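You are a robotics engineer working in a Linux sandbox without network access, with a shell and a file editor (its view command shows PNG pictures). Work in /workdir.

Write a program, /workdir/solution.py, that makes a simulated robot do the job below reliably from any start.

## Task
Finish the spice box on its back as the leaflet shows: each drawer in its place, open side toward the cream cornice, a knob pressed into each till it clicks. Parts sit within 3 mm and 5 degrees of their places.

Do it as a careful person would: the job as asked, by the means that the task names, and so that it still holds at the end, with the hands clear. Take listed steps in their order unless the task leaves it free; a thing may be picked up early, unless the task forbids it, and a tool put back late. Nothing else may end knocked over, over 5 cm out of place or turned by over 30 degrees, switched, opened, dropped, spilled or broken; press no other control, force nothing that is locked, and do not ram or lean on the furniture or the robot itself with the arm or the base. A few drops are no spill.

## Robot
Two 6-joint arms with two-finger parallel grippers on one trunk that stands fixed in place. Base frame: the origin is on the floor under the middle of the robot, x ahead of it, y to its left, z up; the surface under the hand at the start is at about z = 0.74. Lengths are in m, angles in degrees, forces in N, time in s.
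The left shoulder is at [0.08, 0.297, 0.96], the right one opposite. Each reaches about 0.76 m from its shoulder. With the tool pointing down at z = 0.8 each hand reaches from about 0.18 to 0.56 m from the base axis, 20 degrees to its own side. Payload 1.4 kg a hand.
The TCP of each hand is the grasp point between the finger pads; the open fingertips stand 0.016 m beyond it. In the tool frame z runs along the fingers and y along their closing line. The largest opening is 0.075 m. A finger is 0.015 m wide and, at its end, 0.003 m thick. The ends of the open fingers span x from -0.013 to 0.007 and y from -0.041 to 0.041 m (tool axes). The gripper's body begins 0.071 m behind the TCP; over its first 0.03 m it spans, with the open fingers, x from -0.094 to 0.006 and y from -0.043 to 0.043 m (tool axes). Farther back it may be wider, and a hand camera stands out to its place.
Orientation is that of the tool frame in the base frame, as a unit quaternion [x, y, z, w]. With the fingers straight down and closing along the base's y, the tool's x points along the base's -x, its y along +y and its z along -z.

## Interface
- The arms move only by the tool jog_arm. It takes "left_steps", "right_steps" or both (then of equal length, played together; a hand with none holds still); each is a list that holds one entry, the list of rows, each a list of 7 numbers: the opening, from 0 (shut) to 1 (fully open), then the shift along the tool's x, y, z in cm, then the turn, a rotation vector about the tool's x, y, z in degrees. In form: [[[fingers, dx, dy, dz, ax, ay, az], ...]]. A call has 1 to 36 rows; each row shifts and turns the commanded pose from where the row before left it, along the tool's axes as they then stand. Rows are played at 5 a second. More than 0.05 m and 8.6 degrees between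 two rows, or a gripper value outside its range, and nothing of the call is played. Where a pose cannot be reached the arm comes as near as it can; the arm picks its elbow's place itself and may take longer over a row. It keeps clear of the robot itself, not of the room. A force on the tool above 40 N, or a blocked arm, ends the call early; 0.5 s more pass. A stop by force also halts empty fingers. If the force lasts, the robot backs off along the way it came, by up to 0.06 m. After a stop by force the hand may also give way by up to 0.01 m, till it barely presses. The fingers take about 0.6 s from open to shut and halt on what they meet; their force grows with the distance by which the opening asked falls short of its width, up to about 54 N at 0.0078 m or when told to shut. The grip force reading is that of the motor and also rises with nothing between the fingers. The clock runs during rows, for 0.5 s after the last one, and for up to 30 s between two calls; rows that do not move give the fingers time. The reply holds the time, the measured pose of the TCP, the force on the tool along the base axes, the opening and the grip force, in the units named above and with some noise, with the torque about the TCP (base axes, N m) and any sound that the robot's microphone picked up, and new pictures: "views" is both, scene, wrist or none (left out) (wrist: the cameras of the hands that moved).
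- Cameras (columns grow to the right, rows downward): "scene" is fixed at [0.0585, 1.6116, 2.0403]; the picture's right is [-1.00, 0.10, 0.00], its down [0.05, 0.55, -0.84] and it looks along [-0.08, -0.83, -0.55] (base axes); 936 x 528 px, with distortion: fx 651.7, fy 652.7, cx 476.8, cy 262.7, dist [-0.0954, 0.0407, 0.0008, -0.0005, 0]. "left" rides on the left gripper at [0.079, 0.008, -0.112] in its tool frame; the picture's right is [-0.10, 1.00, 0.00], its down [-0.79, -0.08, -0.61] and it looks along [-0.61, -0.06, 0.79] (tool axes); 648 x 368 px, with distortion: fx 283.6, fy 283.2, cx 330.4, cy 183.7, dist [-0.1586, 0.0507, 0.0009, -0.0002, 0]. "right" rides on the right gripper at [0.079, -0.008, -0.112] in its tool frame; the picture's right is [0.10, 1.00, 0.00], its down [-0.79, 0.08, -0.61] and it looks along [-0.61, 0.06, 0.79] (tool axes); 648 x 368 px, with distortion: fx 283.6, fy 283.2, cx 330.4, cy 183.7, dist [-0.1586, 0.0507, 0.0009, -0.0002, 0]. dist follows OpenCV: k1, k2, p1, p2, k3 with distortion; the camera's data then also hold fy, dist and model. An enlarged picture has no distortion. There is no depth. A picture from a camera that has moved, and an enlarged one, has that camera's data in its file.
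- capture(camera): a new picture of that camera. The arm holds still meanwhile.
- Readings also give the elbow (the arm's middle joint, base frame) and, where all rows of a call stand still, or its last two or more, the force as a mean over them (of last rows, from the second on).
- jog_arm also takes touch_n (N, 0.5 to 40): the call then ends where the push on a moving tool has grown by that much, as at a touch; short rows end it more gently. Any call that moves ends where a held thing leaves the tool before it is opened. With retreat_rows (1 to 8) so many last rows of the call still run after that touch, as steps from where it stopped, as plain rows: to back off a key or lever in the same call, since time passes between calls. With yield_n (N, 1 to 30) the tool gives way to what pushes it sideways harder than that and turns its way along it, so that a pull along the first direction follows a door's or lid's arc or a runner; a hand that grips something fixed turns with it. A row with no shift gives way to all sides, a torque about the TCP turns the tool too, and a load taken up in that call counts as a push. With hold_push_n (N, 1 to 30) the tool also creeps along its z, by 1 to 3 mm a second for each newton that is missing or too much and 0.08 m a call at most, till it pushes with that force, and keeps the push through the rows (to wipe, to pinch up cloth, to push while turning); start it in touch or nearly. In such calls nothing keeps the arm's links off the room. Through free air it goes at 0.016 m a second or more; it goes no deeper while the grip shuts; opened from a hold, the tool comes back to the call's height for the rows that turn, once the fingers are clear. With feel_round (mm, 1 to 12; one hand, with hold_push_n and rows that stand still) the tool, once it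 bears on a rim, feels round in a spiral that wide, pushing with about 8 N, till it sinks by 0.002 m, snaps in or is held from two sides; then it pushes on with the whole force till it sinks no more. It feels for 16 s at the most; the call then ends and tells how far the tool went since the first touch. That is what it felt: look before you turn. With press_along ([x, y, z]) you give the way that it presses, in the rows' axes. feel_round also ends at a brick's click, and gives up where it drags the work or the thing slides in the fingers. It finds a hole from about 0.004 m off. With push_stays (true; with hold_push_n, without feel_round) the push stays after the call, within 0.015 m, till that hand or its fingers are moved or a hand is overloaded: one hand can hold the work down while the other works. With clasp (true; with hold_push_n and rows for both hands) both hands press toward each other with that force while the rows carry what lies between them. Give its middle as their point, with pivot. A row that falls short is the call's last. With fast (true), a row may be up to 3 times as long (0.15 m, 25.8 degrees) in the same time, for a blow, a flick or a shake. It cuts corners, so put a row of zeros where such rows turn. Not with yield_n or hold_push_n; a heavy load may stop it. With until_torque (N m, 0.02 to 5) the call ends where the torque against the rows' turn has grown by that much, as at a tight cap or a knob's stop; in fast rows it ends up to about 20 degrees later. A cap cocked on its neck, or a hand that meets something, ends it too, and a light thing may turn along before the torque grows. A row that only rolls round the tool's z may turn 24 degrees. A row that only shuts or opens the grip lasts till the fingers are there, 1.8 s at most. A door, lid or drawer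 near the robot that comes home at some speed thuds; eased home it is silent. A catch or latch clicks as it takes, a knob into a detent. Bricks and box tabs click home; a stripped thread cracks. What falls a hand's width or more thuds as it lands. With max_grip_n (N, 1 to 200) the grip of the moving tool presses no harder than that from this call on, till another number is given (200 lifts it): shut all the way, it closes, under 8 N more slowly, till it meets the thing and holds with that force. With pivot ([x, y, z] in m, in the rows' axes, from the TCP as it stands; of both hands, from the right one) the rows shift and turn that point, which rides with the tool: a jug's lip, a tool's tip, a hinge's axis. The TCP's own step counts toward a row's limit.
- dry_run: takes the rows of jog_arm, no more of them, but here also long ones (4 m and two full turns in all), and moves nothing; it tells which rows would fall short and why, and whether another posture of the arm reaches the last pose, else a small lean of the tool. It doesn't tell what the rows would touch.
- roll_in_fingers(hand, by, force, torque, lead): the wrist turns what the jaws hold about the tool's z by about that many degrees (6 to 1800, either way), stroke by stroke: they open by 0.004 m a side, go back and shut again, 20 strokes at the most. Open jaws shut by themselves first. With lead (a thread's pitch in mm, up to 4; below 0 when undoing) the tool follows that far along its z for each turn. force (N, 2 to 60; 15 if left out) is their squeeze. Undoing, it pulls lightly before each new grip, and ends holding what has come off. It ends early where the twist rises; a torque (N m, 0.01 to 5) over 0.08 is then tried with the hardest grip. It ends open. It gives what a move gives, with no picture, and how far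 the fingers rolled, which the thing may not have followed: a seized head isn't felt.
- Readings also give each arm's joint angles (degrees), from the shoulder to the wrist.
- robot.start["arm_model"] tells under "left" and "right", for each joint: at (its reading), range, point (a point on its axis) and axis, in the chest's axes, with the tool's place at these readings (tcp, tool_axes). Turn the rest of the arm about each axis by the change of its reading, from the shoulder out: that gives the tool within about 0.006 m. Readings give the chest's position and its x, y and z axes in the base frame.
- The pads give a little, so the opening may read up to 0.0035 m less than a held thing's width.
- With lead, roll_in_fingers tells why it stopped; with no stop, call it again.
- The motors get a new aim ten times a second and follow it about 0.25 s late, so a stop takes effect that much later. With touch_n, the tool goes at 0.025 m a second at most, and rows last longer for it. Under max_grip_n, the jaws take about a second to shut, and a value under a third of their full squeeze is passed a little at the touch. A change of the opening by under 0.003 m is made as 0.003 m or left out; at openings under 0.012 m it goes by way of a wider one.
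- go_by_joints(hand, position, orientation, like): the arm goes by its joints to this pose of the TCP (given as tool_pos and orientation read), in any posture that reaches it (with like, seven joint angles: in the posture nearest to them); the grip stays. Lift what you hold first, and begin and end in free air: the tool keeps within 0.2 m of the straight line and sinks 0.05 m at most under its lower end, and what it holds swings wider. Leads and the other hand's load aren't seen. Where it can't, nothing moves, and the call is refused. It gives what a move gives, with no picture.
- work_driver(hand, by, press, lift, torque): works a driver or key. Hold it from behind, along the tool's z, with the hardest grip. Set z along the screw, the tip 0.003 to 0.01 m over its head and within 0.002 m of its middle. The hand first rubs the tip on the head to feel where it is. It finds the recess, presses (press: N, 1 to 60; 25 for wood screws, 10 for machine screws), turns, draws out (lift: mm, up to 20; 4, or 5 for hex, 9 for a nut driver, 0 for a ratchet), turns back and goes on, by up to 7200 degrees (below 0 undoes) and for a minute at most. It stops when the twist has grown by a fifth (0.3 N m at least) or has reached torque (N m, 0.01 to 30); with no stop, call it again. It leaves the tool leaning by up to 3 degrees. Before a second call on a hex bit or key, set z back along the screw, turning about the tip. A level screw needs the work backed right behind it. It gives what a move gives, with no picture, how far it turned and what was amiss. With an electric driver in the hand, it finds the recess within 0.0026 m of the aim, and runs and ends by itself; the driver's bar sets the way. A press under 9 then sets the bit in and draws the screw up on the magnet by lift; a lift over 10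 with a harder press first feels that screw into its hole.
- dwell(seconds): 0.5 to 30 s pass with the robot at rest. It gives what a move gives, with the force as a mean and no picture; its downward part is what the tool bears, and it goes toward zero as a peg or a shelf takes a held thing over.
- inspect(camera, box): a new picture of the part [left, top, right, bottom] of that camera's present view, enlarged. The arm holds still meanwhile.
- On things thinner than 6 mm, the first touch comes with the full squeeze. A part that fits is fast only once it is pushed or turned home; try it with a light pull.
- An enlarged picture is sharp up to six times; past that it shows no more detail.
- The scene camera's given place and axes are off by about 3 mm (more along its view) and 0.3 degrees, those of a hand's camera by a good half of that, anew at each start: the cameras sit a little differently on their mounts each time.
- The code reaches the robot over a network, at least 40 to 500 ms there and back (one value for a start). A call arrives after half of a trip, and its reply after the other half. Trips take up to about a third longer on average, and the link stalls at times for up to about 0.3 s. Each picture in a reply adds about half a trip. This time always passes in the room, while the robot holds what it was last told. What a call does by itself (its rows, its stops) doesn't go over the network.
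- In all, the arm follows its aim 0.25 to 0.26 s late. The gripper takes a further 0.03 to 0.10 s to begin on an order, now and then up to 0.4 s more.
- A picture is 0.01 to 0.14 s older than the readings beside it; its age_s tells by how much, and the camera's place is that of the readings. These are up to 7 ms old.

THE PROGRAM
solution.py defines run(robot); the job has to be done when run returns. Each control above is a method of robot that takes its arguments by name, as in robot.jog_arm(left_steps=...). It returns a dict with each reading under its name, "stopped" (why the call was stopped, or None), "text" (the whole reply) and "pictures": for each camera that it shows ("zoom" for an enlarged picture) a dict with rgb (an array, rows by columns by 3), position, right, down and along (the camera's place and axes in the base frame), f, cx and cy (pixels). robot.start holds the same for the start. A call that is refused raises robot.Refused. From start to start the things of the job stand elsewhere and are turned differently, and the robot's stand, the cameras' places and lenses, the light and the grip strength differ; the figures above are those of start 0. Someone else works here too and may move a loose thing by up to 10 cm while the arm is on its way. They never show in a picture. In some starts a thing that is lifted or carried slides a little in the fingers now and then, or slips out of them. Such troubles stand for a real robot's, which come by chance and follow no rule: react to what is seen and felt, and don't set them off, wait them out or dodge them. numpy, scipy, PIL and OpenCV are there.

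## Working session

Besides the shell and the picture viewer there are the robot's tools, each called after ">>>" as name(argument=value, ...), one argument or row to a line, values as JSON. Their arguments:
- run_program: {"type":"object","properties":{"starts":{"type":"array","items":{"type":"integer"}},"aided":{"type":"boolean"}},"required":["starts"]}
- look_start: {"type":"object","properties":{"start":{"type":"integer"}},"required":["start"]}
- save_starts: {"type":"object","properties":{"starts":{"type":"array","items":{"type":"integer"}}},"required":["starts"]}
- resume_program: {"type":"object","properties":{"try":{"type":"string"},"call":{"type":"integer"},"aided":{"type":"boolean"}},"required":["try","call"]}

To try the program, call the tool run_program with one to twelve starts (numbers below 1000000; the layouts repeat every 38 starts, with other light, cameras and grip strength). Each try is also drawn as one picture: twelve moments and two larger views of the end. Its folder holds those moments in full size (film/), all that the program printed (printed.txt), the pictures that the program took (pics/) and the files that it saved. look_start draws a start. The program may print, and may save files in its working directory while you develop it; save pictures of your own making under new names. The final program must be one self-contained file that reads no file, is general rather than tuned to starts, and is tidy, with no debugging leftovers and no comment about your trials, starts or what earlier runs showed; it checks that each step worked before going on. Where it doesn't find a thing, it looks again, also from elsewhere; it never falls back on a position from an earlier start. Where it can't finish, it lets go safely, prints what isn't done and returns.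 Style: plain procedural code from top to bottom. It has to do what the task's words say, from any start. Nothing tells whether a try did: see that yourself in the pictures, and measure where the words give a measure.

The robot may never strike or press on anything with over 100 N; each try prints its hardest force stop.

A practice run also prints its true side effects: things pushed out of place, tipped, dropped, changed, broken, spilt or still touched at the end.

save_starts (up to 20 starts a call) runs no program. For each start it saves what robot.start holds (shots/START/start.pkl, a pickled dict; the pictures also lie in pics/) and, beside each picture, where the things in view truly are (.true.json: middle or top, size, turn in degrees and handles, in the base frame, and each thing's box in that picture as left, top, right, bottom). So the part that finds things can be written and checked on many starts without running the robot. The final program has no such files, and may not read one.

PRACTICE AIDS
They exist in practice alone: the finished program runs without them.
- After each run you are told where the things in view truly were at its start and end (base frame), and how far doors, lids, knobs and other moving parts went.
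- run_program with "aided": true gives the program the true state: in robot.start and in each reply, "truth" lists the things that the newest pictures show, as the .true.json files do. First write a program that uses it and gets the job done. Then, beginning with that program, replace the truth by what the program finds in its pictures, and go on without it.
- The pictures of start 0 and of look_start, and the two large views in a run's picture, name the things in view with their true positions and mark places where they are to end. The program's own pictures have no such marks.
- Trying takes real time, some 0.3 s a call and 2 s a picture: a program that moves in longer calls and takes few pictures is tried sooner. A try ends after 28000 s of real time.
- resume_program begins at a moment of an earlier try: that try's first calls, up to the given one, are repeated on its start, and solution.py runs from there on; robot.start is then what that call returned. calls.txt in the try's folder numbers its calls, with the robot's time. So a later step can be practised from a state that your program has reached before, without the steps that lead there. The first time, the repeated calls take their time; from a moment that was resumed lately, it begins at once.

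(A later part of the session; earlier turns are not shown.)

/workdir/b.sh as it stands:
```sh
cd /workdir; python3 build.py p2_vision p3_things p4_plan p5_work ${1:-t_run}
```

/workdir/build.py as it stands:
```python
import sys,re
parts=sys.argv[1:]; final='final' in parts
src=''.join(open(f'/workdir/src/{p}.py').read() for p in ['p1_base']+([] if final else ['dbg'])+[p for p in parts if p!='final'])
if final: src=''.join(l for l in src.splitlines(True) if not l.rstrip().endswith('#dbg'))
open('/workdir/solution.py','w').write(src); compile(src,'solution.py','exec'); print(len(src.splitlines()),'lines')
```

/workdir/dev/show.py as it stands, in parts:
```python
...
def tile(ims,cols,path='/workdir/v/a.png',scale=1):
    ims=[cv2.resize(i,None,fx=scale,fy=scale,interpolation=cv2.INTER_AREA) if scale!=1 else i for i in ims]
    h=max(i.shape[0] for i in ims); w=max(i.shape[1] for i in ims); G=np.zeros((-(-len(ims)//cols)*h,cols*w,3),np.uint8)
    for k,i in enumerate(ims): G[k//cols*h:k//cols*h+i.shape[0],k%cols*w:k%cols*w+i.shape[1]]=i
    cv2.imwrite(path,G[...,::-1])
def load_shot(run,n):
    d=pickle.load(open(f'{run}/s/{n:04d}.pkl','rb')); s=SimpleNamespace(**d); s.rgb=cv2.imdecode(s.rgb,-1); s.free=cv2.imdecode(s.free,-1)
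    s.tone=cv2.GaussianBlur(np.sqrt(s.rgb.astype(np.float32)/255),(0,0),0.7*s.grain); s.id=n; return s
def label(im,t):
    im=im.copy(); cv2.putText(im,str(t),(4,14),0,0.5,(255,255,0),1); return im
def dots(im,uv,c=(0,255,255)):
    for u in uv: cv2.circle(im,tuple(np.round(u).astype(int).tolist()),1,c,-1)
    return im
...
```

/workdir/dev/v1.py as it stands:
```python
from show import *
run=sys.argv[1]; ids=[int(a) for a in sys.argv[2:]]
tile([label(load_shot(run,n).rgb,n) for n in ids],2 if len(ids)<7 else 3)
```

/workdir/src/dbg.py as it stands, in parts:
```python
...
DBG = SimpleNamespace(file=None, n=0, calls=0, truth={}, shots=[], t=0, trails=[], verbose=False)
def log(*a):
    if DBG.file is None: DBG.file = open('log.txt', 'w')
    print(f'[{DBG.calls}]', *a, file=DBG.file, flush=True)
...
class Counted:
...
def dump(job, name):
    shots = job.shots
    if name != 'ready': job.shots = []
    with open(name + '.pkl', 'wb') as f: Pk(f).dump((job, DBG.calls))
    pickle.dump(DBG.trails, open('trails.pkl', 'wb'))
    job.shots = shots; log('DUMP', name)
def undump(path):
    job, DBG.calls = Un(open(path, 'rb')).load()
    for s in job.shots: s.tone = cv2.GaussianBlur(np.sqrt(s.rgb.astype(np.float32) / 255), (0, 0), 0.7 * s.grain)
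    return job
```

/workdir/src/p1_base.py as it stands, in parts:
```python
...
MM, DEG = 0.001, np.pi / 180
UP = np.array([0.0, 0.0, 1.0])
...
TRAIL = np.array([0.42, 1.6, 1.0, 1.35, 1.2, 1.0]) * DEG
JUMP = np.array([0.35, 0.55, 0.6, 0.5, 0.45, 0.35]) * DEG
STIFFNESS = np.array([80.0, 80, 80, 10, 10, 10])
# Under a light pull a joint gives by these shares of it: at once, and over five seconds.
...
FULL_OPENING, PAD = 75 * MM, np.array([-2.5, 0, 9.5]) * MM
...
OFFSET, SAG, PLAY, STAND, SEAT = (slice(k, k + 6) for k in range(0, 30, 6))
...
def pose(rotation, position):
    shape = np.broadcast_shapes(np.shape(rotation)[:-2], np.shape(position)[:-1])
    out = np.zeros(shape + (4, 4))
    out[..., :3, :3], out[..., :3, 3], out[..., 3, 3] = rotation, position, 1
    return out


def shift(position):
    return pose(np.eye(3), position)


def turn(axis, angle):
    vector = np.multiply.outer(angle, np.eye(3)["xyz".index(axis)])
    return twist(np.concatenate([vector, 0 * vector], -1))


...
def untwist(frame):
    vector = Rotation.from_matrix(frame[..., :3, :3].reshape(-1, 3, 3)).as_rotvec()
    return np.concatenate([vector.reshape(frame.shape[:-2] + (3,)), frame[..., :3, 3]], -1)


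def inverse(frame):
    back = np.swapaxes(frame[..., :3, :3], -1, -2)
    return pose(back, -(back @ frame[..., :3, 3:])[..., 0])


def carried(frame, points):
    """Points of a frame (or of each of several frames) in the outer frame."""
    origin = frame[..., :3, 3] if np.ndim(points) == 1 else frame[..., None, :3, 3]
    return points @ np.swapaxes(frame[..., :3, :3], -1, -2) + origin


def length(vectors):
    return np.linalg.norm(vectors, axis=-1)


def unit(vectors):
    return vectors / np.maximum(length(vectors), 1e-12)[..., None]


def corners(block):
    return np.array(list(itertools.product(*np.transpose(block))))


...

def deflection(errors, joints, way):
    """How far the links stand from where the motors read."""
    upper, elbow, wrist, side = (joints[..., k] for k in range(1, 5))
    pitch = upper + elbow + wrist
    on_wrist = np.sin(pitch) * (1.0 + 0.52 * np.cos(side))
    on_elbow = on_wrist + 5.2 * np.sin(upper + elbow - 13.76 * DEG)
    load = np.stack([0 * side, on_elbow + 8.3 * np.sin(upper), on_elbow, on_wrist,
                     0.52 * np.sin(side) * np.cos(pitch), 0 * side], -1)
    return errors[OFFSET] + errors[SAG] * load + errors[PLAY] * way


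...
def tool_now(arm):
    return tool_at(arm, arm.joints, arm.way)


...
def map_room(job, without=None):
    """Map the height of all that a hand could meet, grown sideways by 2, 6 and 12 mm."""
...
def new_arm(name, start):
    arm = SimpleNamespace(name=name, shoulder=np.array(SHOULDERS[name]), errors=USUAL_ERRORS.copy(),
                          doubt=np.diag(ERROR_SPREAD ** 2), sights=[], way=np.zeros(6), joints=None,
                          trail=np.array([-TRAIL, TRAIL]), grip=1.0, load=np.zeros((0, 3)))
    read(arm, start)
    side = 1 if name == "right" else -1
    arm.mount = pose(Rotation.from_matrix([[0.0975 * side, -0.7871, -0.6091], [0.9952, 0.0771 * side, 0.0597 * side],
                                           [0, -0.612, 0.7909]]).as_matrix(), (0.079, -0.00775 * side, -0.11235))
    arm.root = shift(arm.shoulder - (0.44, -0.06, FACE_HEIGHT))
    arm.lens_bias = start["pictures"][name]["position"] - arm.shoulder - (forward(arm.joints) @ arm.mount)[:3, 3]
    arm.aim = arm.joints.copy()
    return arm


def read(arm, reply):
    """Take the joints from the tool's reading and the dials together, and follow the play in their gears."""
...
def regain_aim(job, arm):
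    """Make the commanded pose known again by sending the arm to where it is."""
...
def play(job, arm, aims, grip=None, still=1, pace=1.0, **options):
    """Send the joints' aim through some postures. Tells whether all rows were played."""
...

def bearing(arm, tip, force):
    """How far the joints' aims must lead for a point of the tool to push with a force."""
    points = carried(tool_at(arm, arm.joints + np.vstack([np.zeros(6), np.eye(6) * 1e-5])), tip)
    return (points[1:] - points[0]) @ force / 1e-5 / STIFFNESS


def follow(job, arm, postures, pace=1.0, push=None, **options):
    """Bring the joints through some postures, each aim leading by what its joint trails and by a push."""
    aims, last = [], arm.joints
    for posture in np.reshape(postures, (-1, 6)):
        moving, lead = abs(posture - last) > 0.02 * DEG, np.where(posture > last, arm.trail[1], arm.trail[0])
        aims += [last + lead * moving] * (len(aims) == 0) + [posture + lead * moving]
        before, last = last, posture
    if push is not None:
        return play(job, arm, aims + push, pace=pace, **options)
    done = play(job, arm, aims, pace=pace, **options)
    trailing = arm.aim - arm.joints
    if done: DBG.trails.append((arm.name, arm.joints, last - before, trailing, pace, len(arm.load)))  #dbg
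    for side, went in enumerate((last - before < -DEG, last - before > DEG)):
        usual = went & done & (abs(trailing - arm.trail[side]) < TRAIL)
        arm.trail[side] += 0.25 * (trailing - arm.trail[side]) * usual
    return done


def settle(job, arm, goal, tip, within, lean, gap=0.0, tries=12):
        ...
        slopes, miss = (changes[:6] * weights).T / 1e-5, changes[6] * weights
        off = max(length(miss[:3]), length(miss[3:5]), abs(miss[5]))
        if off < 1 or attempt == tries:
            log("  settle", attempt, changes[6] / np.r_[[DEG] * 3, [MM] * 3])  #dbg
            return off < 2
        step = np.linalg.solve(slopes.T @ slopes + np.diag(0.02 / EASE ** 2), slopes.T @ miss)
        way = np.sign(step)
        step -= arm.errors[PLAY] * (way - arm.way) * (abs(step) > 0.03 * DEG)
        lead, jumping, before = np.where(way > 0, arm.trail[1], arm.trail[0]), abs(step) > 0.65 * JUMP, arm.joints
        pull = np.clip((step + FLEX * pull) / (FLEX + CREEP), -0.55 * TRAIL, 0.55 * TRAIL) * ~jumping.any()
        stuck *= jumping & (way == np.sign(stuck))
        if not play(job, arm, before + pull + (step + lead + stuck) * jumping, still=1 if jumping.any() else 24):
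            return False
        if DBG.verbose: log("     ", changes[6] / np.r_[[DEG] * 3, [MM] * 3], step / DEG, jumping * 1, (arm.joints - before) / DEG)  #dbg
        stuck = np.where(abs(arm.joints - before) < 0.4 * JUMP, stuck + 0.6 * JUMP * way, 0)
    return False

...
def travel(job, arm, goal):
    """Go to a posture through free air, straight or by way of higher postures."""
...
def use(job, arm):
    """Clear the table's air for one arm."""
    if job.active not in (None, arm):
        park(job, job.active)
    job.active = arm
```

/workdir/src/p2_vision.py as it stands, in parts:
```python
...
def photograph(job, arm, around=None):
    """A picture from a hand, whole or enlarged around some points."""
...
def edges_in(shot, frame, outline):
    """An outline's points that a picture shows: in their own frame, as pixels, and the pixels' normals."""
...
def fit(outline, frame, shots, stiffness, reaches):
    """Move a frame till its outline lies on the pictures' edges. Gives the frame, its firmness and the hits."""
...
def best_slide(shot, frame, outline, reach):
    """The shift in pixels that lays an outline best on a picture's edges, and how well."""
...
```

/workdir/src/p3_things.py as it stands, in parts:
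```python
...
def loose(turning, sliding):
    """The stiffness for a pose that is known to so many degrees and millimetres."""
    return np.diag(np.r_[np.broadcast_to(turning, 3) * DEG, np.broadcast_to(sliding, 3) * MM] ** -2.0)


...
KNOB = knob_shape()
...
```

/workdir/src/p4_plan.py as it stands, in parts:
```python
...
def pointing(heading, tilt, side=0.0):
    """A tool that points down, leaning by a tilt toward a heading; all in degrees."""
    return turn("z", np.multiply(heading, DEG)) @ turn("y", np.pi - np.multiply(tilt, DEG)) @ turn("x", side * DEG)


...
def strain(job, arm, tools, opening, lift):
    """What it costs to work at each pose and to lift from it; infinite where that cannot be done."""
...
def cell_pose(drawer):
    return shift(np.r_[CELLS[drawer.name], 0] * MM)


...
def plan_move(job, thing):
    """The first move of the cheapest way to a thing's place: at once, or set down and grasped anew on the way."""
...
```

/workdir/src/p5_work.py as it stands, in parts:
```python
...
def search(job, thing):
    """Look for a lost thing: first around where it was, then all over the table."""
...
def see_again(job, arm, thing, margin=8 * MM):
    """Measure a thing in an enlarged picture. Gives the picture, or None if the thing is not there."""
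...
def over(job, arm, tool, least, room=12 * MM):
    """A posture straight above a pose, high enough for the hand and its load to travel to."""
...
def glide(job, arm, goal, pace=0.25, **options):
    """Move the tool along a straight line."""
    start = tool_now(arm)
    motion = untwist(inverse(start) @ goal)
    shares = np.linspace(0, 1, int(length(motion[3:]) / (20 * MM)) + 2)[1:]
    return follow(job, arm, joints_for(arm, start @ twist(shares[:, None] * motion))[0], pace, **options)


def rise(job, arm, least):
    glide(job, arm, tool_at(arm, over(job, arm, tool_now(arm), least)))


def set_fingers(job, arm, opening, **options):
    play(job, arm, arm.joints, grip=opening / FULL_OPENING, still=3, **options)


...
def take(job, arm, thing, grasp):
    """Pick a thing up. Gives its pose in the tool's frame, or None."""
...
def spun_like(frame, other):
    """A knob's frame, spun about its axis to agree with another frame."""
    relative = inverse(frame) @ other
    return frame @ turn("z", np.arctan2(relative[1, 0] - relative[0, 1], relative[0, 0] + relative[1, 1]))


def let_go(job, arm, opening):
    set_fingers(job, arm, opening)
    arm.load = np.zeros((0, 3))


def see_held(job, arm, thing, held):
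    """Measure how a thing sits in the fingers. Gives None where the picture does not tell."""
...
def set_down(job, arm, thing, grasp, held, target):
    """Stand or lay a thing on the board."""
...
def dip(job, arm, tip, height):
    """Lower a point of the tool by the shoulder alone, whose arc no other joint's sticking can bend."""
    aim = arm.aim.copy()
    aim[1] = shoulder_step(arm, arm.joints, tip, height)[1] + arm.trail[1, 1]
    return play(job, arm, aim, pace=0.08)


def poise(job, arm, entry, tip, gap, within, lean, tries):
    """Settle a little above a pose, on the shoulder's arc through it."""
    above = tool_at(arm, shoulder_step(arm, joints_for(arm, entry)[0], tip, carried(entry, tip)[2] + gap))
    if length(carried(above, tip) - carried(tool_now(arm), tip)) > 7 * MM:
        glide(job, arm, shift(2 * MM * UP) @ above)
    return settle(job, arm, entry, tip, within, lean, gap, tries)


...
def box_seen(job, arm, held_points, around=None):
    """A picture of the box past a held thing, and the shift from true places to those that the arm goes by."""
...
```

```bash
cd /workdir/src && cat > /workdir/dev/ed.py <<'EOF'
def sub(path, pairs):
    path='/workdir/src/'+path
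    s=open(path).read()
    for a,b in pairs:
        assert s.count(a)==1, (path, a, s.count(a))
        s=s.replace(a,b)
    open(path,'w').write(s)
def func(path, name, text):
    """replace a top-level function"""
    import re
    path='/workdir/src/'+path
    s=open(path).read()
    a=s.index('\ndef '+name+'(')+1
    m=re.search(r'\n\n\n(?=\S)', s[a:])
    b=a+m.start() if m else len(s.rstrip())
    s=s[:a]+text.strip('\n')+s[b:] if text.strip() else s[:a]+s[b+3:]
    open(path,'w').write(s)
EOF
cd /workdir/dev && python3 - <<'EOF'
from ed import *
sub('p1_base.py', [
('''JUMP = np.array([0.35, 0.55, 0.6, 0.5, 0.45, 0.35]) * DEG
''','''USUAL_TRAILS = np.array([(-0.35, -0.1, -0.3, -1.3, -1.1, -1.0), (0.35, 0.5, -0.2, 1.3, 1.1, 1.0)]) * DEG
TRAILS_PER_LOAD = np.array([(0, -0.2, -0.18, -0.3, 0, 0), (0, 0.09, 0.19, 0, 0, 0)]) * DEG
JUMP = np.array([0.35, 0.55, 0.6, 0.5, 0.45, 0.35]) * DEG
'''),
('trail=np.array([-TRAIL, TRAIL])','trails=USUAL_TRAILS.copy()'),
('''        moving, lead = abs(posture - last) > 0.02 * DEG, np.where(posture > last, arm.trail[1], arm.trail[0])
        aims += [last + lead * moving] * (len(aims) == 0) + [posture + lead * moving]
''','''        lead = trail(arm, posture, posture - last) * (abs(posture - last) > 0.02 * DEG)
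        aims += [last + lead] * (len(aims) == 0) + [posture + lead]
'''),
('''    trailing = arm.aim - arm.joints
    if done: DBG.trails.append((arm.name, arm.joints, last - before, trailing, pace, len(arm.load)))  #dbg
    for side, went in enumerate((last - before < -DEG, last - before > DEG)):
        usual = went & done & (abs(trailing - arm.trail[side]) < TRAIL)
        arm.trail[side] += 0.25 * (trailing - arm.trail[side]) * usual
''','''    surprise = arm.aim - arm.joints - lead
    if done: DBG.trails.append((arm.name, arm.joints, last - before, arm.aim - arm.joints, pace, len(arm.load)))  #dbg
    telling = done & (abs(surprise) < TRAIL) & ((np.arange(6) > 0) | (pace < 0.5))
    arm.trails += 0.2 * surprise * telling * [last - before < -DEG, last - before > DEG]
'''),
('''np.where(way > 0, arm.trail[1], arm.trail[0])''','trail(arm, arm.joints, way)'),
('''def bearing(''','''def trail(arm, joints, way):
    """How far each joint trails its aim when it moves one way."""
    trails = arm.trails + TRAILS_PER_LOAD * gravity(joints)
    return np.where(way > 0, trails[1], trails[0])


def bearing('''),
])
func('p1_base.py','deflection','''
def gravity(joints):
    """The torque of the arm's weight on each joint."""
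    upper, elbow, wrist, side = (joints[..., k] for k in range(1, 5))
    pitch = upper + elbow + wrist
    on_wrist = np.sin(pitch) * (1.0 + 0.52 * np.cos(side))
    on_elbow = on_wrist + 5.2 * np.sin(upper + elbow - 13.76 * DEG)
    return np.stack([0 * side, on_elbow + 8.3 * np.sin(upper), on_elbow, on_wrist,
                     0.52 * np.sin(side) * np.cos(pitch), 0 * side], -1)


def deflection(errors, joints, way):
    """How far the links stand from where the motors read."""
    return errors[OFFSET] + errors[SAG] * gravity(joints) + errors[PLAY] * way
''')
sub('p5_work.py', [('arm.trail[1, 1]','trail(arm, arm.joints, 1)[1]')])
EOF
cd /workdir/src; cat > t_knob.py <<'EOF'


def run(robot):
    robot = Counted(robot)
    job = undump('/workdir/runs/021_start1/drawers.pkl')
    job.robot = robot
    for arm in job.arms:
        arm.trails = USUAL_TRAILS.copy()
        read(arm, robot.start); regain_aim(job, arm)
    for d in job.drawers: d.pose = cell_pose(d)
    for n, knob in enumerate([k for k in job.knobs if k.pose is not None][:3]):
        for _ in range(4):
            move = plan_move(job, knob)
            if move is None: break
            arm, grasp = move.hold
            log("MOVE", arm.name, f"cost {move.cost:.2f}", "to", move.drawer and move.drawer.name, knob.pose[:3, 3] / MM, move.target[:3, 3] / MM, "tilt", np.arccos(-(knob.pose @ grasp.pose)[2, 2]) // DEG, np.arccos(-(move.target @ grasp.pose)[2, 2]) // DEG, grasp.square)
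            use(job, arm)
            held = take(job, arm, knob, grasp)
            if held is None:
                if knob.pose is None: break
                continue
            if move.drawer is None:
                set_down(job, arm, knob, grasp, held, move.target); continue
            break
        if move is None or held is None: continue
        drawer, target = move.drawer, move.target
        mouth = shift(10 * MM * UP) @ target
        travel(job, arm, over(job, arm, mouth @ inverse(held), 10 * MM, 6 * MM))
        def where(tag):
            f = inverse(drift) @ tool_now(arm) @ held
            log(tag, f[:3, 2] / DEG, (carried(f, -24.5 * MM * UP) - drawer.pose[:3, 3]) / MM, arm.force, arm.opening / MM, DBG.t)
        for attempt in range(3):
            drift = box_seen(job, arm, carried(held, np.vstack(KNOB.solids)))
            seen = see_held(job, arm, knob, held)
            held = held if seen is None else spun_like(seen, held)
            tip = carried(held, -24.5 * MM * UP)
            poise(job, arm, drift @ mouth @ inverse(held), tip, 4 * MM, 0.7 * MM, 1.5 * DEG, 6)
            where('poised')
            photograph(job, arm, corners(np.array([(-.03, -.03, 0), (.03, .03, .03)])) + drawer.pose[:3, 3])
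            dip(job, arm, tip, drift[2, 3] - 10 * MM)
            where('dipped')
            aim = arm.aim.copy()
            for f in (2, 4):
                play(job, arm, aim + bearing(arm, tip, -f * UP), pace=0.15, still=2)
                where(f'push {f}')
            if carried(inverse(drift) @ tool_now(arm), tip)[2] < -4 * MM: break
            play(job, arm, aim, pace=0.15)
            glide(job, arm, shift(10 * MM * UP) @ drift @ mouth @ inverse(held))
        if n == 1:
            for f in (7, 10, 14):
                play(job, arm, aim + bearing(arm, tip, -f * UP), pace=0.15, still=2)
                where(f'push {f}')
        play(job, arm, arm.joints, pace=0.15, still=2)
        where('relaxed')
        let_go(job, arm, 32 * MM)
        knob.pose = target; drawer.knob = knob; map_room(job)
        rise(job, arm, 25 * MM)
        see_again(job, arm, knob)
        tools = shift(target[:3, 3] + 7 * MM * UP) @ np.array([pointing(h, t) for h in range(0, 360, 15) for t in (0, 7, 14, 21, 28)]) @ shift((2.5 * MM, 0, -16 * MM))
        map_room(job, without=knob)
        cost = strain(job, arm, tools, 0, 20 * MM) + 0.5 * length(tools[:, :2, 2])
        map_room(job)
        tool = tools[cost.argmin()]; tip = np.array([-2.5, 0, 16]) * MM
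        log('press tool', tool[:3, 2], cost.min())
        arm.grip = 0
        travel(job, arm, over(job, arm, tool, 15 * MM, 6 * MM))
        drift = box_seen(job, arm, tip[None])
        poise(job, arm, drift @ tool, tip, 10 * MM, 1.2 * MM, 2 * DEG, 4)
        def where(tag):
            log(tag, (tool_now(arm)[:3, 2] - tool[:3, 2]) / DEG, (carried(inverse(drift) @ tool_now(arm), tip) - target[:3, 3]) / MM - (0, 0, 7), arm.force, DBG.t)
        where('poised')
        dip(job, arm, tip, drift[2, 3] + 19 * MM)
        where('dipped')
        photograph(job, arm, corners(np.array([(-.02, -.02, 0), (.02, .02, .03)])) + drawer.pose[:3, 3])
        aim = arm.aim.copy()
        for f in (5, 10, 15, 20, 26):
            ok = play(job, arm, aim + bearing(arm, tip, -f * UP), pace=0.15, still=2)
            where(f'press {f}')
            if not ok: break
        play(job, arm, aim, pace=0.15)
        where('relaxed')
        rise(job, arm, 25 * MM)
        set_fingers(job, arm, FULL_OPENING)
        see_again(job, arm, knob)
        knob.pose = target; knob.done = True
        dump(job, f'k{n}')
EOF
cd /workdir && bash b.sh t_knob
```

```text
1744 lines
```

>>> resume_program(
  try="021_start1",
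  call=287,
)

```text
start 1: the program ran to its end; ended at 1069 s after 128 calls; force stops 0; side effects: none; picture: runs/022_start1/film.png
truly, at the start (base frame, m): blue spice drawer middle [0.531, -0.234, 0.784], turned 167.0 degrees; teal spice drawer middle [0.362, 0.311, 0.784], turned 46.0 degrees; green spice drawer middle [0.314, -0.371, 0.784], turned 21.0 degrees; yellow spice drawer middle [0.259, 0.282, 0.784], turned -35.0 degrees; purple spice drawer middle [0.489, -0.326, 0.784], turned -114.0 degrees; orange spice drawer middle [0.453, 0.161, 0.784], turned 91.0 degrees; cream spice drawer middle [0.469, 0.349, 0.784], turned -62.0 degrees; wooden peg knob middle [0.349, 0.138, 0.758], turned 32.0 degrees; wooden peg knob middle [0.363, -0.226, 0.758], turned 53.0 degrees; wooden peg knob middle [0.222, -0.117, 0.758], turned 152.0 degrees; wooden peg knob middle [0.58, 0.081, 0.749], turned -117.0 degrees; wooden peg knob middle [0.237, -0.061, 0.758], turned -151.0 degrees; wooden peg knob middle [0.26, -0.257, 0.758], turned -178.0 degrees; wooden peg knob middle [0.426, -0.393, 0.758], turned 82.0 degrees; spice box middle [0.428, -0.028, 0.791], turned -90.0 degrees; spice box work board middle [0.385, -0.028, 0.75], turned -90.0 degrees
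truly, at the end (base frame, m): blue spice drawer middle [0.442, 0.056, 0.79], turned -90.0 degrees; teal spice drawer middle [0.443, 0.001, 0.79], turned -90.0 degrees; green spice drawer middle [0.442, -0.055, 0.79], turned -90.0 degrees; yellow spice drawer middle [0.442, -0.11, 0.79], turned -90.0 degrees; purple spice drawer middle [0.388, 0.046, 0.79], turned -90.0 degrees; orange spice drawer middle [0.387, -0.027, 0.79], turned -90.0 degrees; cream spice drawer middle [0.387, -0.101, 0.79], turned -90.0 degrees; wooden peg knob middle [0.375, -0.037, 0.834], turned -77.0 degrees; wooden peg knob middle [0.364, -0.226, 0.758], turned 53.0 degrees; wooden peg knob middle [0.442, -0.11, 0.831], turned -147.0 degrees; wooden peg knob middle [0.58, 0.081, 0.749], turned -117.0 degrees; wooden peg knob middle [0.278, -0.381, 0.758], turned 179.0 degrees; wooden peg knob middle [0.26, -0.257, 0.758], turned -178.0 degrees; wooden peg knob middle [0.426, -0.393, 0.758], turned 82.0 degrees; spice box work board middle [0.385, -0.028, 0.75], turned -90.0 degrees; spice box middle [0.427, -0.027, 0.791], turned -90.0 degrees
solution.py:1674: RuntimeWarning: invalid value encountered in arccos
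  log("MOVE", arm.name, f"cost {move.cost:.2f}", "to", move.drawer and move.drawer.name, knob.pose[:3, 3] / MM, move.target[:3, 3] / MM, "tilt", np.arccos(-(knob.pose @ grasp.pose)[2, 2]) // DEG, np.arccos(-(move.target @ grasp.pose)[2, 2]) // DEG, grasp.square)
```

```bash
cd /workdir && cat runs/022_start1/log.txt | cut -c1-200
```

```text
[289] MOVE right cost 1.19 to yellow [-188.7   -96.34  -65.18] [ 27.5 -82.5  14.5] tilt 17.0 57.0 True
[291]   see knob zoom 4.8 hits 132 share 0.96 [-0.75  0.43 -0.   -1.19 -1.41 -0.34] [-187.48  -95.64  -66.42]
[292]   settle 0 [-0.11  0.05  0.29 -1.48 -0.68 -0.35]
[296]   settle 3 [ 0.05  0.29 -0.23 -0.13  0.17 -0.88]
[297]   take True 19.2 [-0.09 -0.17 -0.26  0.   -0.14 -0.82]
[300]   anchor right blur 5 hits 163 share 0.45 [-0.06  0.34 -0.22  0.6   1.32 -0.97]
[301]   see knob zoom 3.2 hits 67 share 0.82 [ 0.75 -4.5  -0.03 -1.13 -0.64 -0.52] [ 24.61 -83.4   28.78]
[307]   settle 6 [ 1.43 -3.88  0.28 -0.53 -0.66  0.57]
[307] poised [ 3.46  1.22 57.18] [1.48 1.15 3.43] [-1.  -0.8  2.1] 19.2 803.6
[309] dipped [ 4.27  1.59 57.11] [ 0.52  0.7  -6.47] [-0.3 -0.1  2.7] 19.2 806.0
[310] push 2 [ 4.58  1.75 57.09] [-0.52  0.15 -9.04] [-0.1 -0.4  3.7] 19.2 807.8
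[311] push 4 [ 4.64  1.85 57.08] [-0.65  0.09 -9.46] [-0.9 -0.8  5.6] 19.2 809.6
[312] relaxed [ 4.44  1.69 57.1 ] [ 0.13  0.56 -8.62] [-0.8 -0.1  1.1] 19.2 812.1
[315]   see knob zoom 2.8 hits 84 share 0.74 [-0.06  0.59 -0.   -0.2  -1.12  1.06] [ 27.23 -81.4   15.56]
[315] press tool [ 0. -0. -1.] 0.011933348255116034
[317]   anchor right blur 4 hits 230 share 0.76 [-0.22  0.59 -0.03 -0.35  0.66 -0.37]
[321]   settle 4 [ 0.1  -0.81 -0.17  1.39  0.2  -3.36]
[321] poised [0.34 0.35 0.  ] [ 1.36  0.97 13.37] [-1.  -0.3  0.9] 839.6
[322] dipped [-1.26 -0.3   0.01] [-1.34 -0.29  0.87] [-1.2 -0.6  3. ] 842.0
[324] press 5 [-1.3  -0.39  0.02] [-1.15 -0.57  0.05] [-4.7 -1.   8.2] 844.2
[325] press 10 [-1.35 -0.48  0.02] [-1.6  -0.93 -0.35] [ 0.7 -0.1 12.6] 846.0
[326]    ! right None heard: snap
[326] press 15 [-1.47 -0.5   0.02] [-1.7  -0.97 -2.02] [-0.1 -0.4 19.2] 847.8
[327] press 20 [-1.54 -0.53  0.02] [-1.71 -0.98 -2.62] [-3.3 -0.5 23.4] 849.5
[328] press 26 [-2.25 -0.86  0.05] [-4.03 -1.98 -7.52] [-1.9 -0.2 28.2] 851.4
[329] relaxed [-1.53 -0.25  0.02] [-1.04 -0.18 -1.13] [0.6 0.9 6.1] 855.1
[332]   see knob zoom 3.6 hits 74 share 0.95 [-0.84 -1.21 -0.    0.07  0.47 -1.61] [ 27.37 -81.84  13.95]
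[332] DUMP k0
[332] MOVE right cost 1.19 to teal [-75.2  165.75 -65.24] [27.5 27.5 14.5] tilt 30.0 47.0 True
[334]   see knob zoom 4.7 hits 127 share 0.91 [-0.84  1.89  0.01 -0.49 -0.62 -1.39] [-73.96 165.1  -66.01]
[335]   settle 0 [-0.18 -0.13 -0.    1.78 -0.57 -0.82]
[340]   settle 4 [ 0.04 -0.03 -0.26  0.42 -0.6  -0.87]
[341]   take True 19.2 [ 0.16 -0.   -0.21  0.28 -0.79 -1.23]
[344]   anchor right blur 6 hits 220 share 0.75 [ 0.11 -0.24  0.   -0.7   0.68  0.02]
[345]   see knob zoom 3.2 hits 41 share 0.49 [ 0.16  2.62  0.02 -4.96 -0.66  0.63] [30.72 31.53 35.18]
[346]   settle 0 [ 0.27  0.26 -0.12  0.27  0.23 -2.22]
[346] poised [-0.85 -0.18 57.29] [1.03 0.84 6.21] [-4.3 -2.   1. ] 19.2 911.3
[348] dipped [-0.01  0.54 57.29] [ 0.22 -0.15 -1.6 ] [-4.  -2.9  3.7] 19.2 913.8
[349] push 2 [ 0.01  0.65 57.29] [ 0.62  0.03 -2.14] [-4.8 -4.2  5.8] 19.2 915.6
[350] push 4 [ 0.15  0.89 57.29] [ 0.38 -0.15 -2.55] [-4.6 -3.4  6.1] 19.2 917.3
[353]   anchor right blur 6 hits 242 share 0.79 [-0.02 -0.16 -0.06 -0.51  0.65 -0.24]
[354]   see knob zoom 3.3 hits 63 share 0.73 [ 0.44 -4.99 -0.02  1.85 -0.67 -0.81] [25.32 28.64 36.11]
[361]   settle 6 [ 0.15 -0.17 -0.13 -0.53  0.45  0.12]
[361] poised [-0.2  -0.13 57.3 ] [1.36 0.22 3.88] [-1.2 -1.8 -0.5] 19.2 946.0
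[363] dipped [-0.03  0.04 57.3 ] [ 1.47  0.9  -2.  ] [-3.1 -3.7  4.3] 19.2 948.9
[364] push 2 [ 0.01  0.08 57.3 ] [ 1.25  0.8  -2.36] [-1.7 -2.   6.3] 19.2 950.7
[365] push 4 [ 0.04  0.15 57.3 ] [ 1.38  0.71 -2.82] [-3.2 -2.7  9.1] 19.2 952.5
[368]   anchor right blur 6 hits 233 share 0.80 [ 0.08 -0.14 -0.04 -0.93  0.11  0.21]
[369]   see knob zoom 3.3 hits 36 share 0.43 [-0.79  5.05  0.05 -2.77  1.48  0.36] [31.2  26.66 34.72]
[373]   settle 3 [ 0.32  0.03  0.11  0.15  0.54 -1.79]
[373] poised [-0.58 -0.11 57.29] [1.05 0.47 5.78] [-1.5 -1.   1.2] 19.2 978.0
[375] dipped [ 0.19  0.51 57.29] [-0.51 -0.92 -2.41] [-3.7 -3.   4.8] 19.2 980.7
[376] push 2 [ 0.27  0.58 57.29] [-0.68 -1.1  -2.92] [-5.  -4.3  7.8] 19.2 982.5
[377] push 4 [ 0.3   0.65 57.29] [-0.96 -0.88 -3.26] [-4.2 -3.8 10.1] 19.2 984.3
[380] push 7 [ 1.96  1.41 57.24] [-6.61 -3.88 -3.75] [-3.2 -3.7 15. ] 19.2 993.2
[381] push 10 [ 2.    1.48 57.24] [-7.03 -4.02 -4.21] [-4.7 -3.3 18.5] 19.2 995.1
[382] push 14 [ 2.03  1.79 57.23] [-7.43 -4.69 -6.06] [-4.  -4.2 23.2] 19.2 997.5
[383] relaxed [ 1.5   1.19 57.26] [-5.18 -2.71 -2.55] [-0.8 -1.1  2. ] 19.2 1002.5
[386]   see knob zoom 3.0 hits 122 share 0.88 [ 0.16 -0.02 -0.01 12.63 -1.01 10.08] [16.69 20.89 24.58]
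[386] press tool [ 0. -0. -1.] 0.13691033396612182
[388]   anchor right blur 3 hits 280 share 0.72 [-0.02  0.21  0.01 -0.04 -0.31 -0.33]
[390]   settle 1 [ 0.27 -0.39 -0.07  0.22  1.04 -2.63]
[390] poised [0.72 0.51 0.01] [ 1.88  0.45 12.64] [ 1.1  1.5 -0.1] 1016.1
[391] dipped [-1.24 -0.74  0.02] [-1.52 -1.88 -6.35] [-3.5 -1.1  0. ] 1019.2
[393] press 5 [-2.49 -2.01  0.09] [ -5.39  -6.05 -18.78] [-0.5  0.1  1.4] 1021.6
[394] press 10 [-2.67 -2.45  0.11] [ -6.16  -7.49 -21.43] [-1.1 -0.3  6.9] 1023.7
[395] press 15 [-2.71 -2.55  0.12] [ -6.54  -7.93 -22.1 ] [ 1.1  0.2 13.2] 1025.7
[396] press 20 [-2.82 -2.59  0.13] [ -6.71  -8.17 -22.84] [-3.6 -2.1 16.1] 1027.7
[397] press 26 [-2.93 -2.68  0.14] [ -7.1   -8.39 -23.63] [-1.   0.  23.1] 1029.7
[398] relaxed [-2.92 -2.    0.11] [ -5.96  -6.36 -20.34] [-1.3 -1.3  0.4] 1034.0
[401]   see knob zoom 3.4 hits 20 share 0.24 [-8.82 -5.21  0.03  0.57 -3.29 -0.48] [14.29 23.21 24.09]
[401] DUMP k1
[401] MOVE right cost 3.02 to None [-174.43  -24.75  -65.11] [-122.22 -360.    -65.4 ] tilt nan 1.0 False
[403]   see knob zoom 3.7 hits 116 share 0.89 [-0.02 -0.29 -0.   -0.55 -0.64  1.12] [-174.42  -23.38  -65.39]
[405]   settle 1 [ 0.02 -0.01 -0.01 -1.09 -0.9  -0.69]
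[406]   settle 0 [-0.04 -0.04 -0.06 -0.91 -0.39 -0.27]
[407]   take True 19.4 [-0.05  0.01 -0.07 -0.92  0.24 -0.18]
[410]   settle 0 [ 0.1   0.04  0.43 -0.19  0.45 -1.83]
[413] MOVE right cost 1.00 to green [-124.99 -357.94  -65.47] [ 27.5 -27.5  14.5] tilt 23.0 52.0 True
[415]   see knob zoom 3.6 hits 29 share 0.40 [-115.24   24.82  131.52   -7.64   -0.72   -4.88] [-128.05 -357.82  -74.03]
```

```bash
cd /workdir/dev && ls ../runs/022_start1/s | paste -sd' ' && python3 v1.py ../runs/022_start1 301 308 345 347 354 362 369 374 415
```

```text
0291.pkl 0300.pkl 0301.pkl 0308.pkl 0315.pkl 0317.pkl 0323.pkl 0332.pkl 0334.pkl 0344.pkl 0345.pkl 0347.pkl 0353.pkl 0354.pkl 0362.pkl 0368.pkl 0369.pkl 0374.pkl 0386.pkl 0388.pkl 0392.pkl 0401.pkl 0403.pkl 0415.pkl
```

View /workdir/v/a.png

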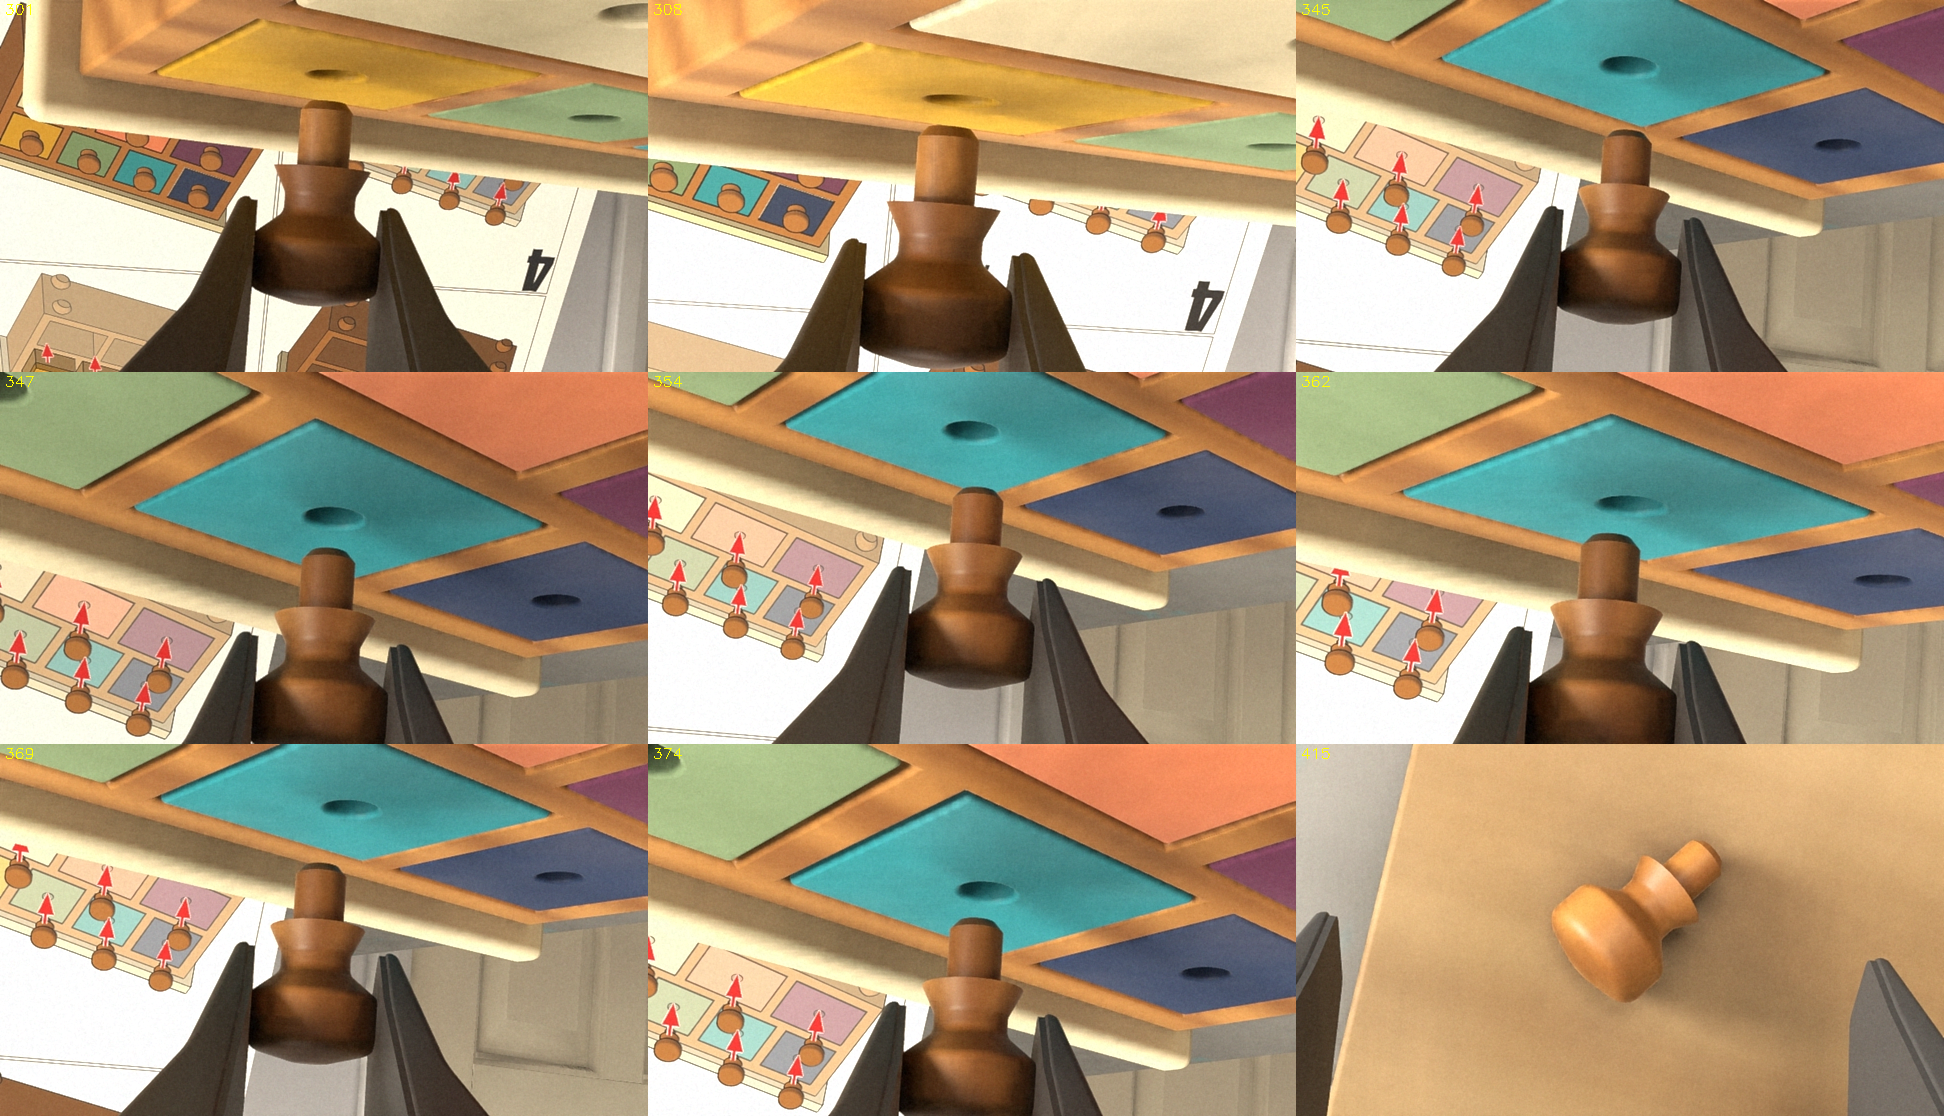

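```bash
cd /workdir/dev && cat > tk1.py <<'EOF'
from show import *
job=undump('/workdir/runs/022_start1/k1.pkl')
run='../runs/022_start1'
ims=[]
for n,tilt in ((301,57),(308,57),(345,47),(347,47),(354,47),(362,47),(369,47),(374,47)):
    s=load_shot(run,n); s.arm=[a for a in job.arms if a.name==s.hand][0]
    base=shift(PAD)@turn('y',np.pi+tilt*DEG*1.0)
    if (s.tool@base)[2,2]<0.9: base=shift(PAD)@turn('y',np.pi-tilt*DEG)
    res=[]
    ray=unit(PAD-s.arm.mount[:3,3])
    for dep in (-3,0,3):
      for piv in (-6,0,6):
        st=s.tool@shift(ray*dep*MM)@base@turn('y',piv*DEG)
        local=carried(inverse(s.pose),st[:3,3])
        sl=best_slide(s,st,KNOB.outline,5*MM/local[2]*s.focus[0]/s.grain)[0]
        st=shift(s.pose[:3,:2]@sl*local[2]/s.focus[0])@st
        m=fit(KNOB.outline,st,[s],loose((2,6,0.1),3),(5,4,3,2,2))
        h=inverse(s.tool)@m.pose
        res.append((m.share,m.hits,(h[:3,3]-PAD)/MM,untwist(inverse(base)@h)[:3]/DEG,(carried(h,-24.5*MM*UP)-carried(base,-24.5*MM*UP))@base[:3,:3]/MM,m))
    res.sort(key=lambda r:-r[0])
    print(n,s.zoom)
    for r in res[:1]+res[2:3]+res[5:6]: print('   %.2f %d'%r[:2],*r[2:5])
    ims.append(label(dots(s.rgb.copy(),edges_in(s,res[0][5].pose,KNOB.outline)[1]),n)[:,150:500])
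tile(ims,4)
EOF
time python3 tk1.py
```

```text
301 3.248591549295775
   0.92 85 [0.47 0.55 0.79] [-0.61  7.21  0.03] [-2.67  0.29 -0.63]
   0.90 80 [0.82 0.53 0.06] [-0.37  1.2  -0.02] [-0.91  0.37 -0.72]
   0.88 78 [0.72 0.54 0.26] [-0.37  1.56  0.  ] [-0.84  0.38 -0.74]
308 3.8422535211267608
   0.90 80 [0.61 0.59 0.2 ] [-0.3   1.47 -0.02] [-0.79  0.47 -0.61]
   0.89 79 [0.59 0.58 0.23] [-0.27  1.75 -0.  ] [-0.88  0.47 -0.61]
   0.85 78 [0.08 0.63 1.32] [-0.48  6.57  0.03] [-1.74  0.42 -0.62]
345 3.1580985915492956
   0.85 75 [-1.5   0.38 -0.16] [-0.4   0.65  0.02] [0.63 0.21 1.21]
   0.85 73 [-1.27  0.27 -0.48] [-0.11 -0.2  -0.01] [0.6  0.23 1.25]
   0.83 74 [-1.39  0.33 -0.3 ] [-0.24  0.01 -0.01] [0.72 0.23 1.22]
347 3.4728873239436617
   0.97 76 [-1.35  0.32  0.43] [-0.34  0.51  0.02] [1.02 0.17 0.7 ]
   0.96 75 [-1.5   0.34  0.72] [-0.36  0.52 -0.  ] [1.33 0.19 0.61]
   0.94 73 [-1.21  0.3   0.2 ] [-0.32  0.04 -0.02] [0.96 0.17 0.75]
354 3.2855633802816904
   0.89 78 [-0.07  1.05 -0.37] [-0.32  0.61 -0.02] [-0.48  0.91  0.3 ]
   0.86 76 [-0.13  1.05 -0.29] [-0.33  1.02  0.02] [-0.56  0.91  0.3 ]
   0.83 73 [-0.21  1.06 -0.14] [-0.34  1.11  0.02] [-0.43  0.92  0.26]
362 3.863732394366197
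   0.90 69 [-1.54  0.25  0.49] [-0.34  0.76  0.02] [1.08 0.1  0.8 ]
   0.88 69 [-1.64  0.27  0.71] [-0.37  0.54 -0.02] [1.41 0.12 0.72]
   0.88 68 [-1.48  0.25  0.39] [-0.34  0.53 -0.  ] [1.07 0.1  0.82]
369 3.266901408450704
   0.89 79 [-1.1  -0.25  0.15] [-0.47  0.13 -0.  ] [ 0.8  -0.45  0.71]
   0.88 78 [-1.2  -0.24  0.3 ] [-0.48  0.27  0.  ] [ 0.92 -0.44  0.67]
   0.87 74 [-0.94 -0.23 -0.07] [-0.55 -0.44 -0.03] [ 0.78 -0.47  0.74]
374 3.476408450704225
   0.96 74 [-2.07  0.51  1.18] [-0.47  1.04  0.02] [1.83 0.31 0.72]
   0.96 74 [-2.3   0.53  1.6 ] [-0.47  1.3   0.02] [2.18 0.33 0.6 ]
   0.95 73 [-1.9   0.48  0.9 ] [-0.42  0.51 -0.02] [1.74 0.3  0.78]
real	0m5.622s
user	0m5.573s
sys	0m0.105s
```

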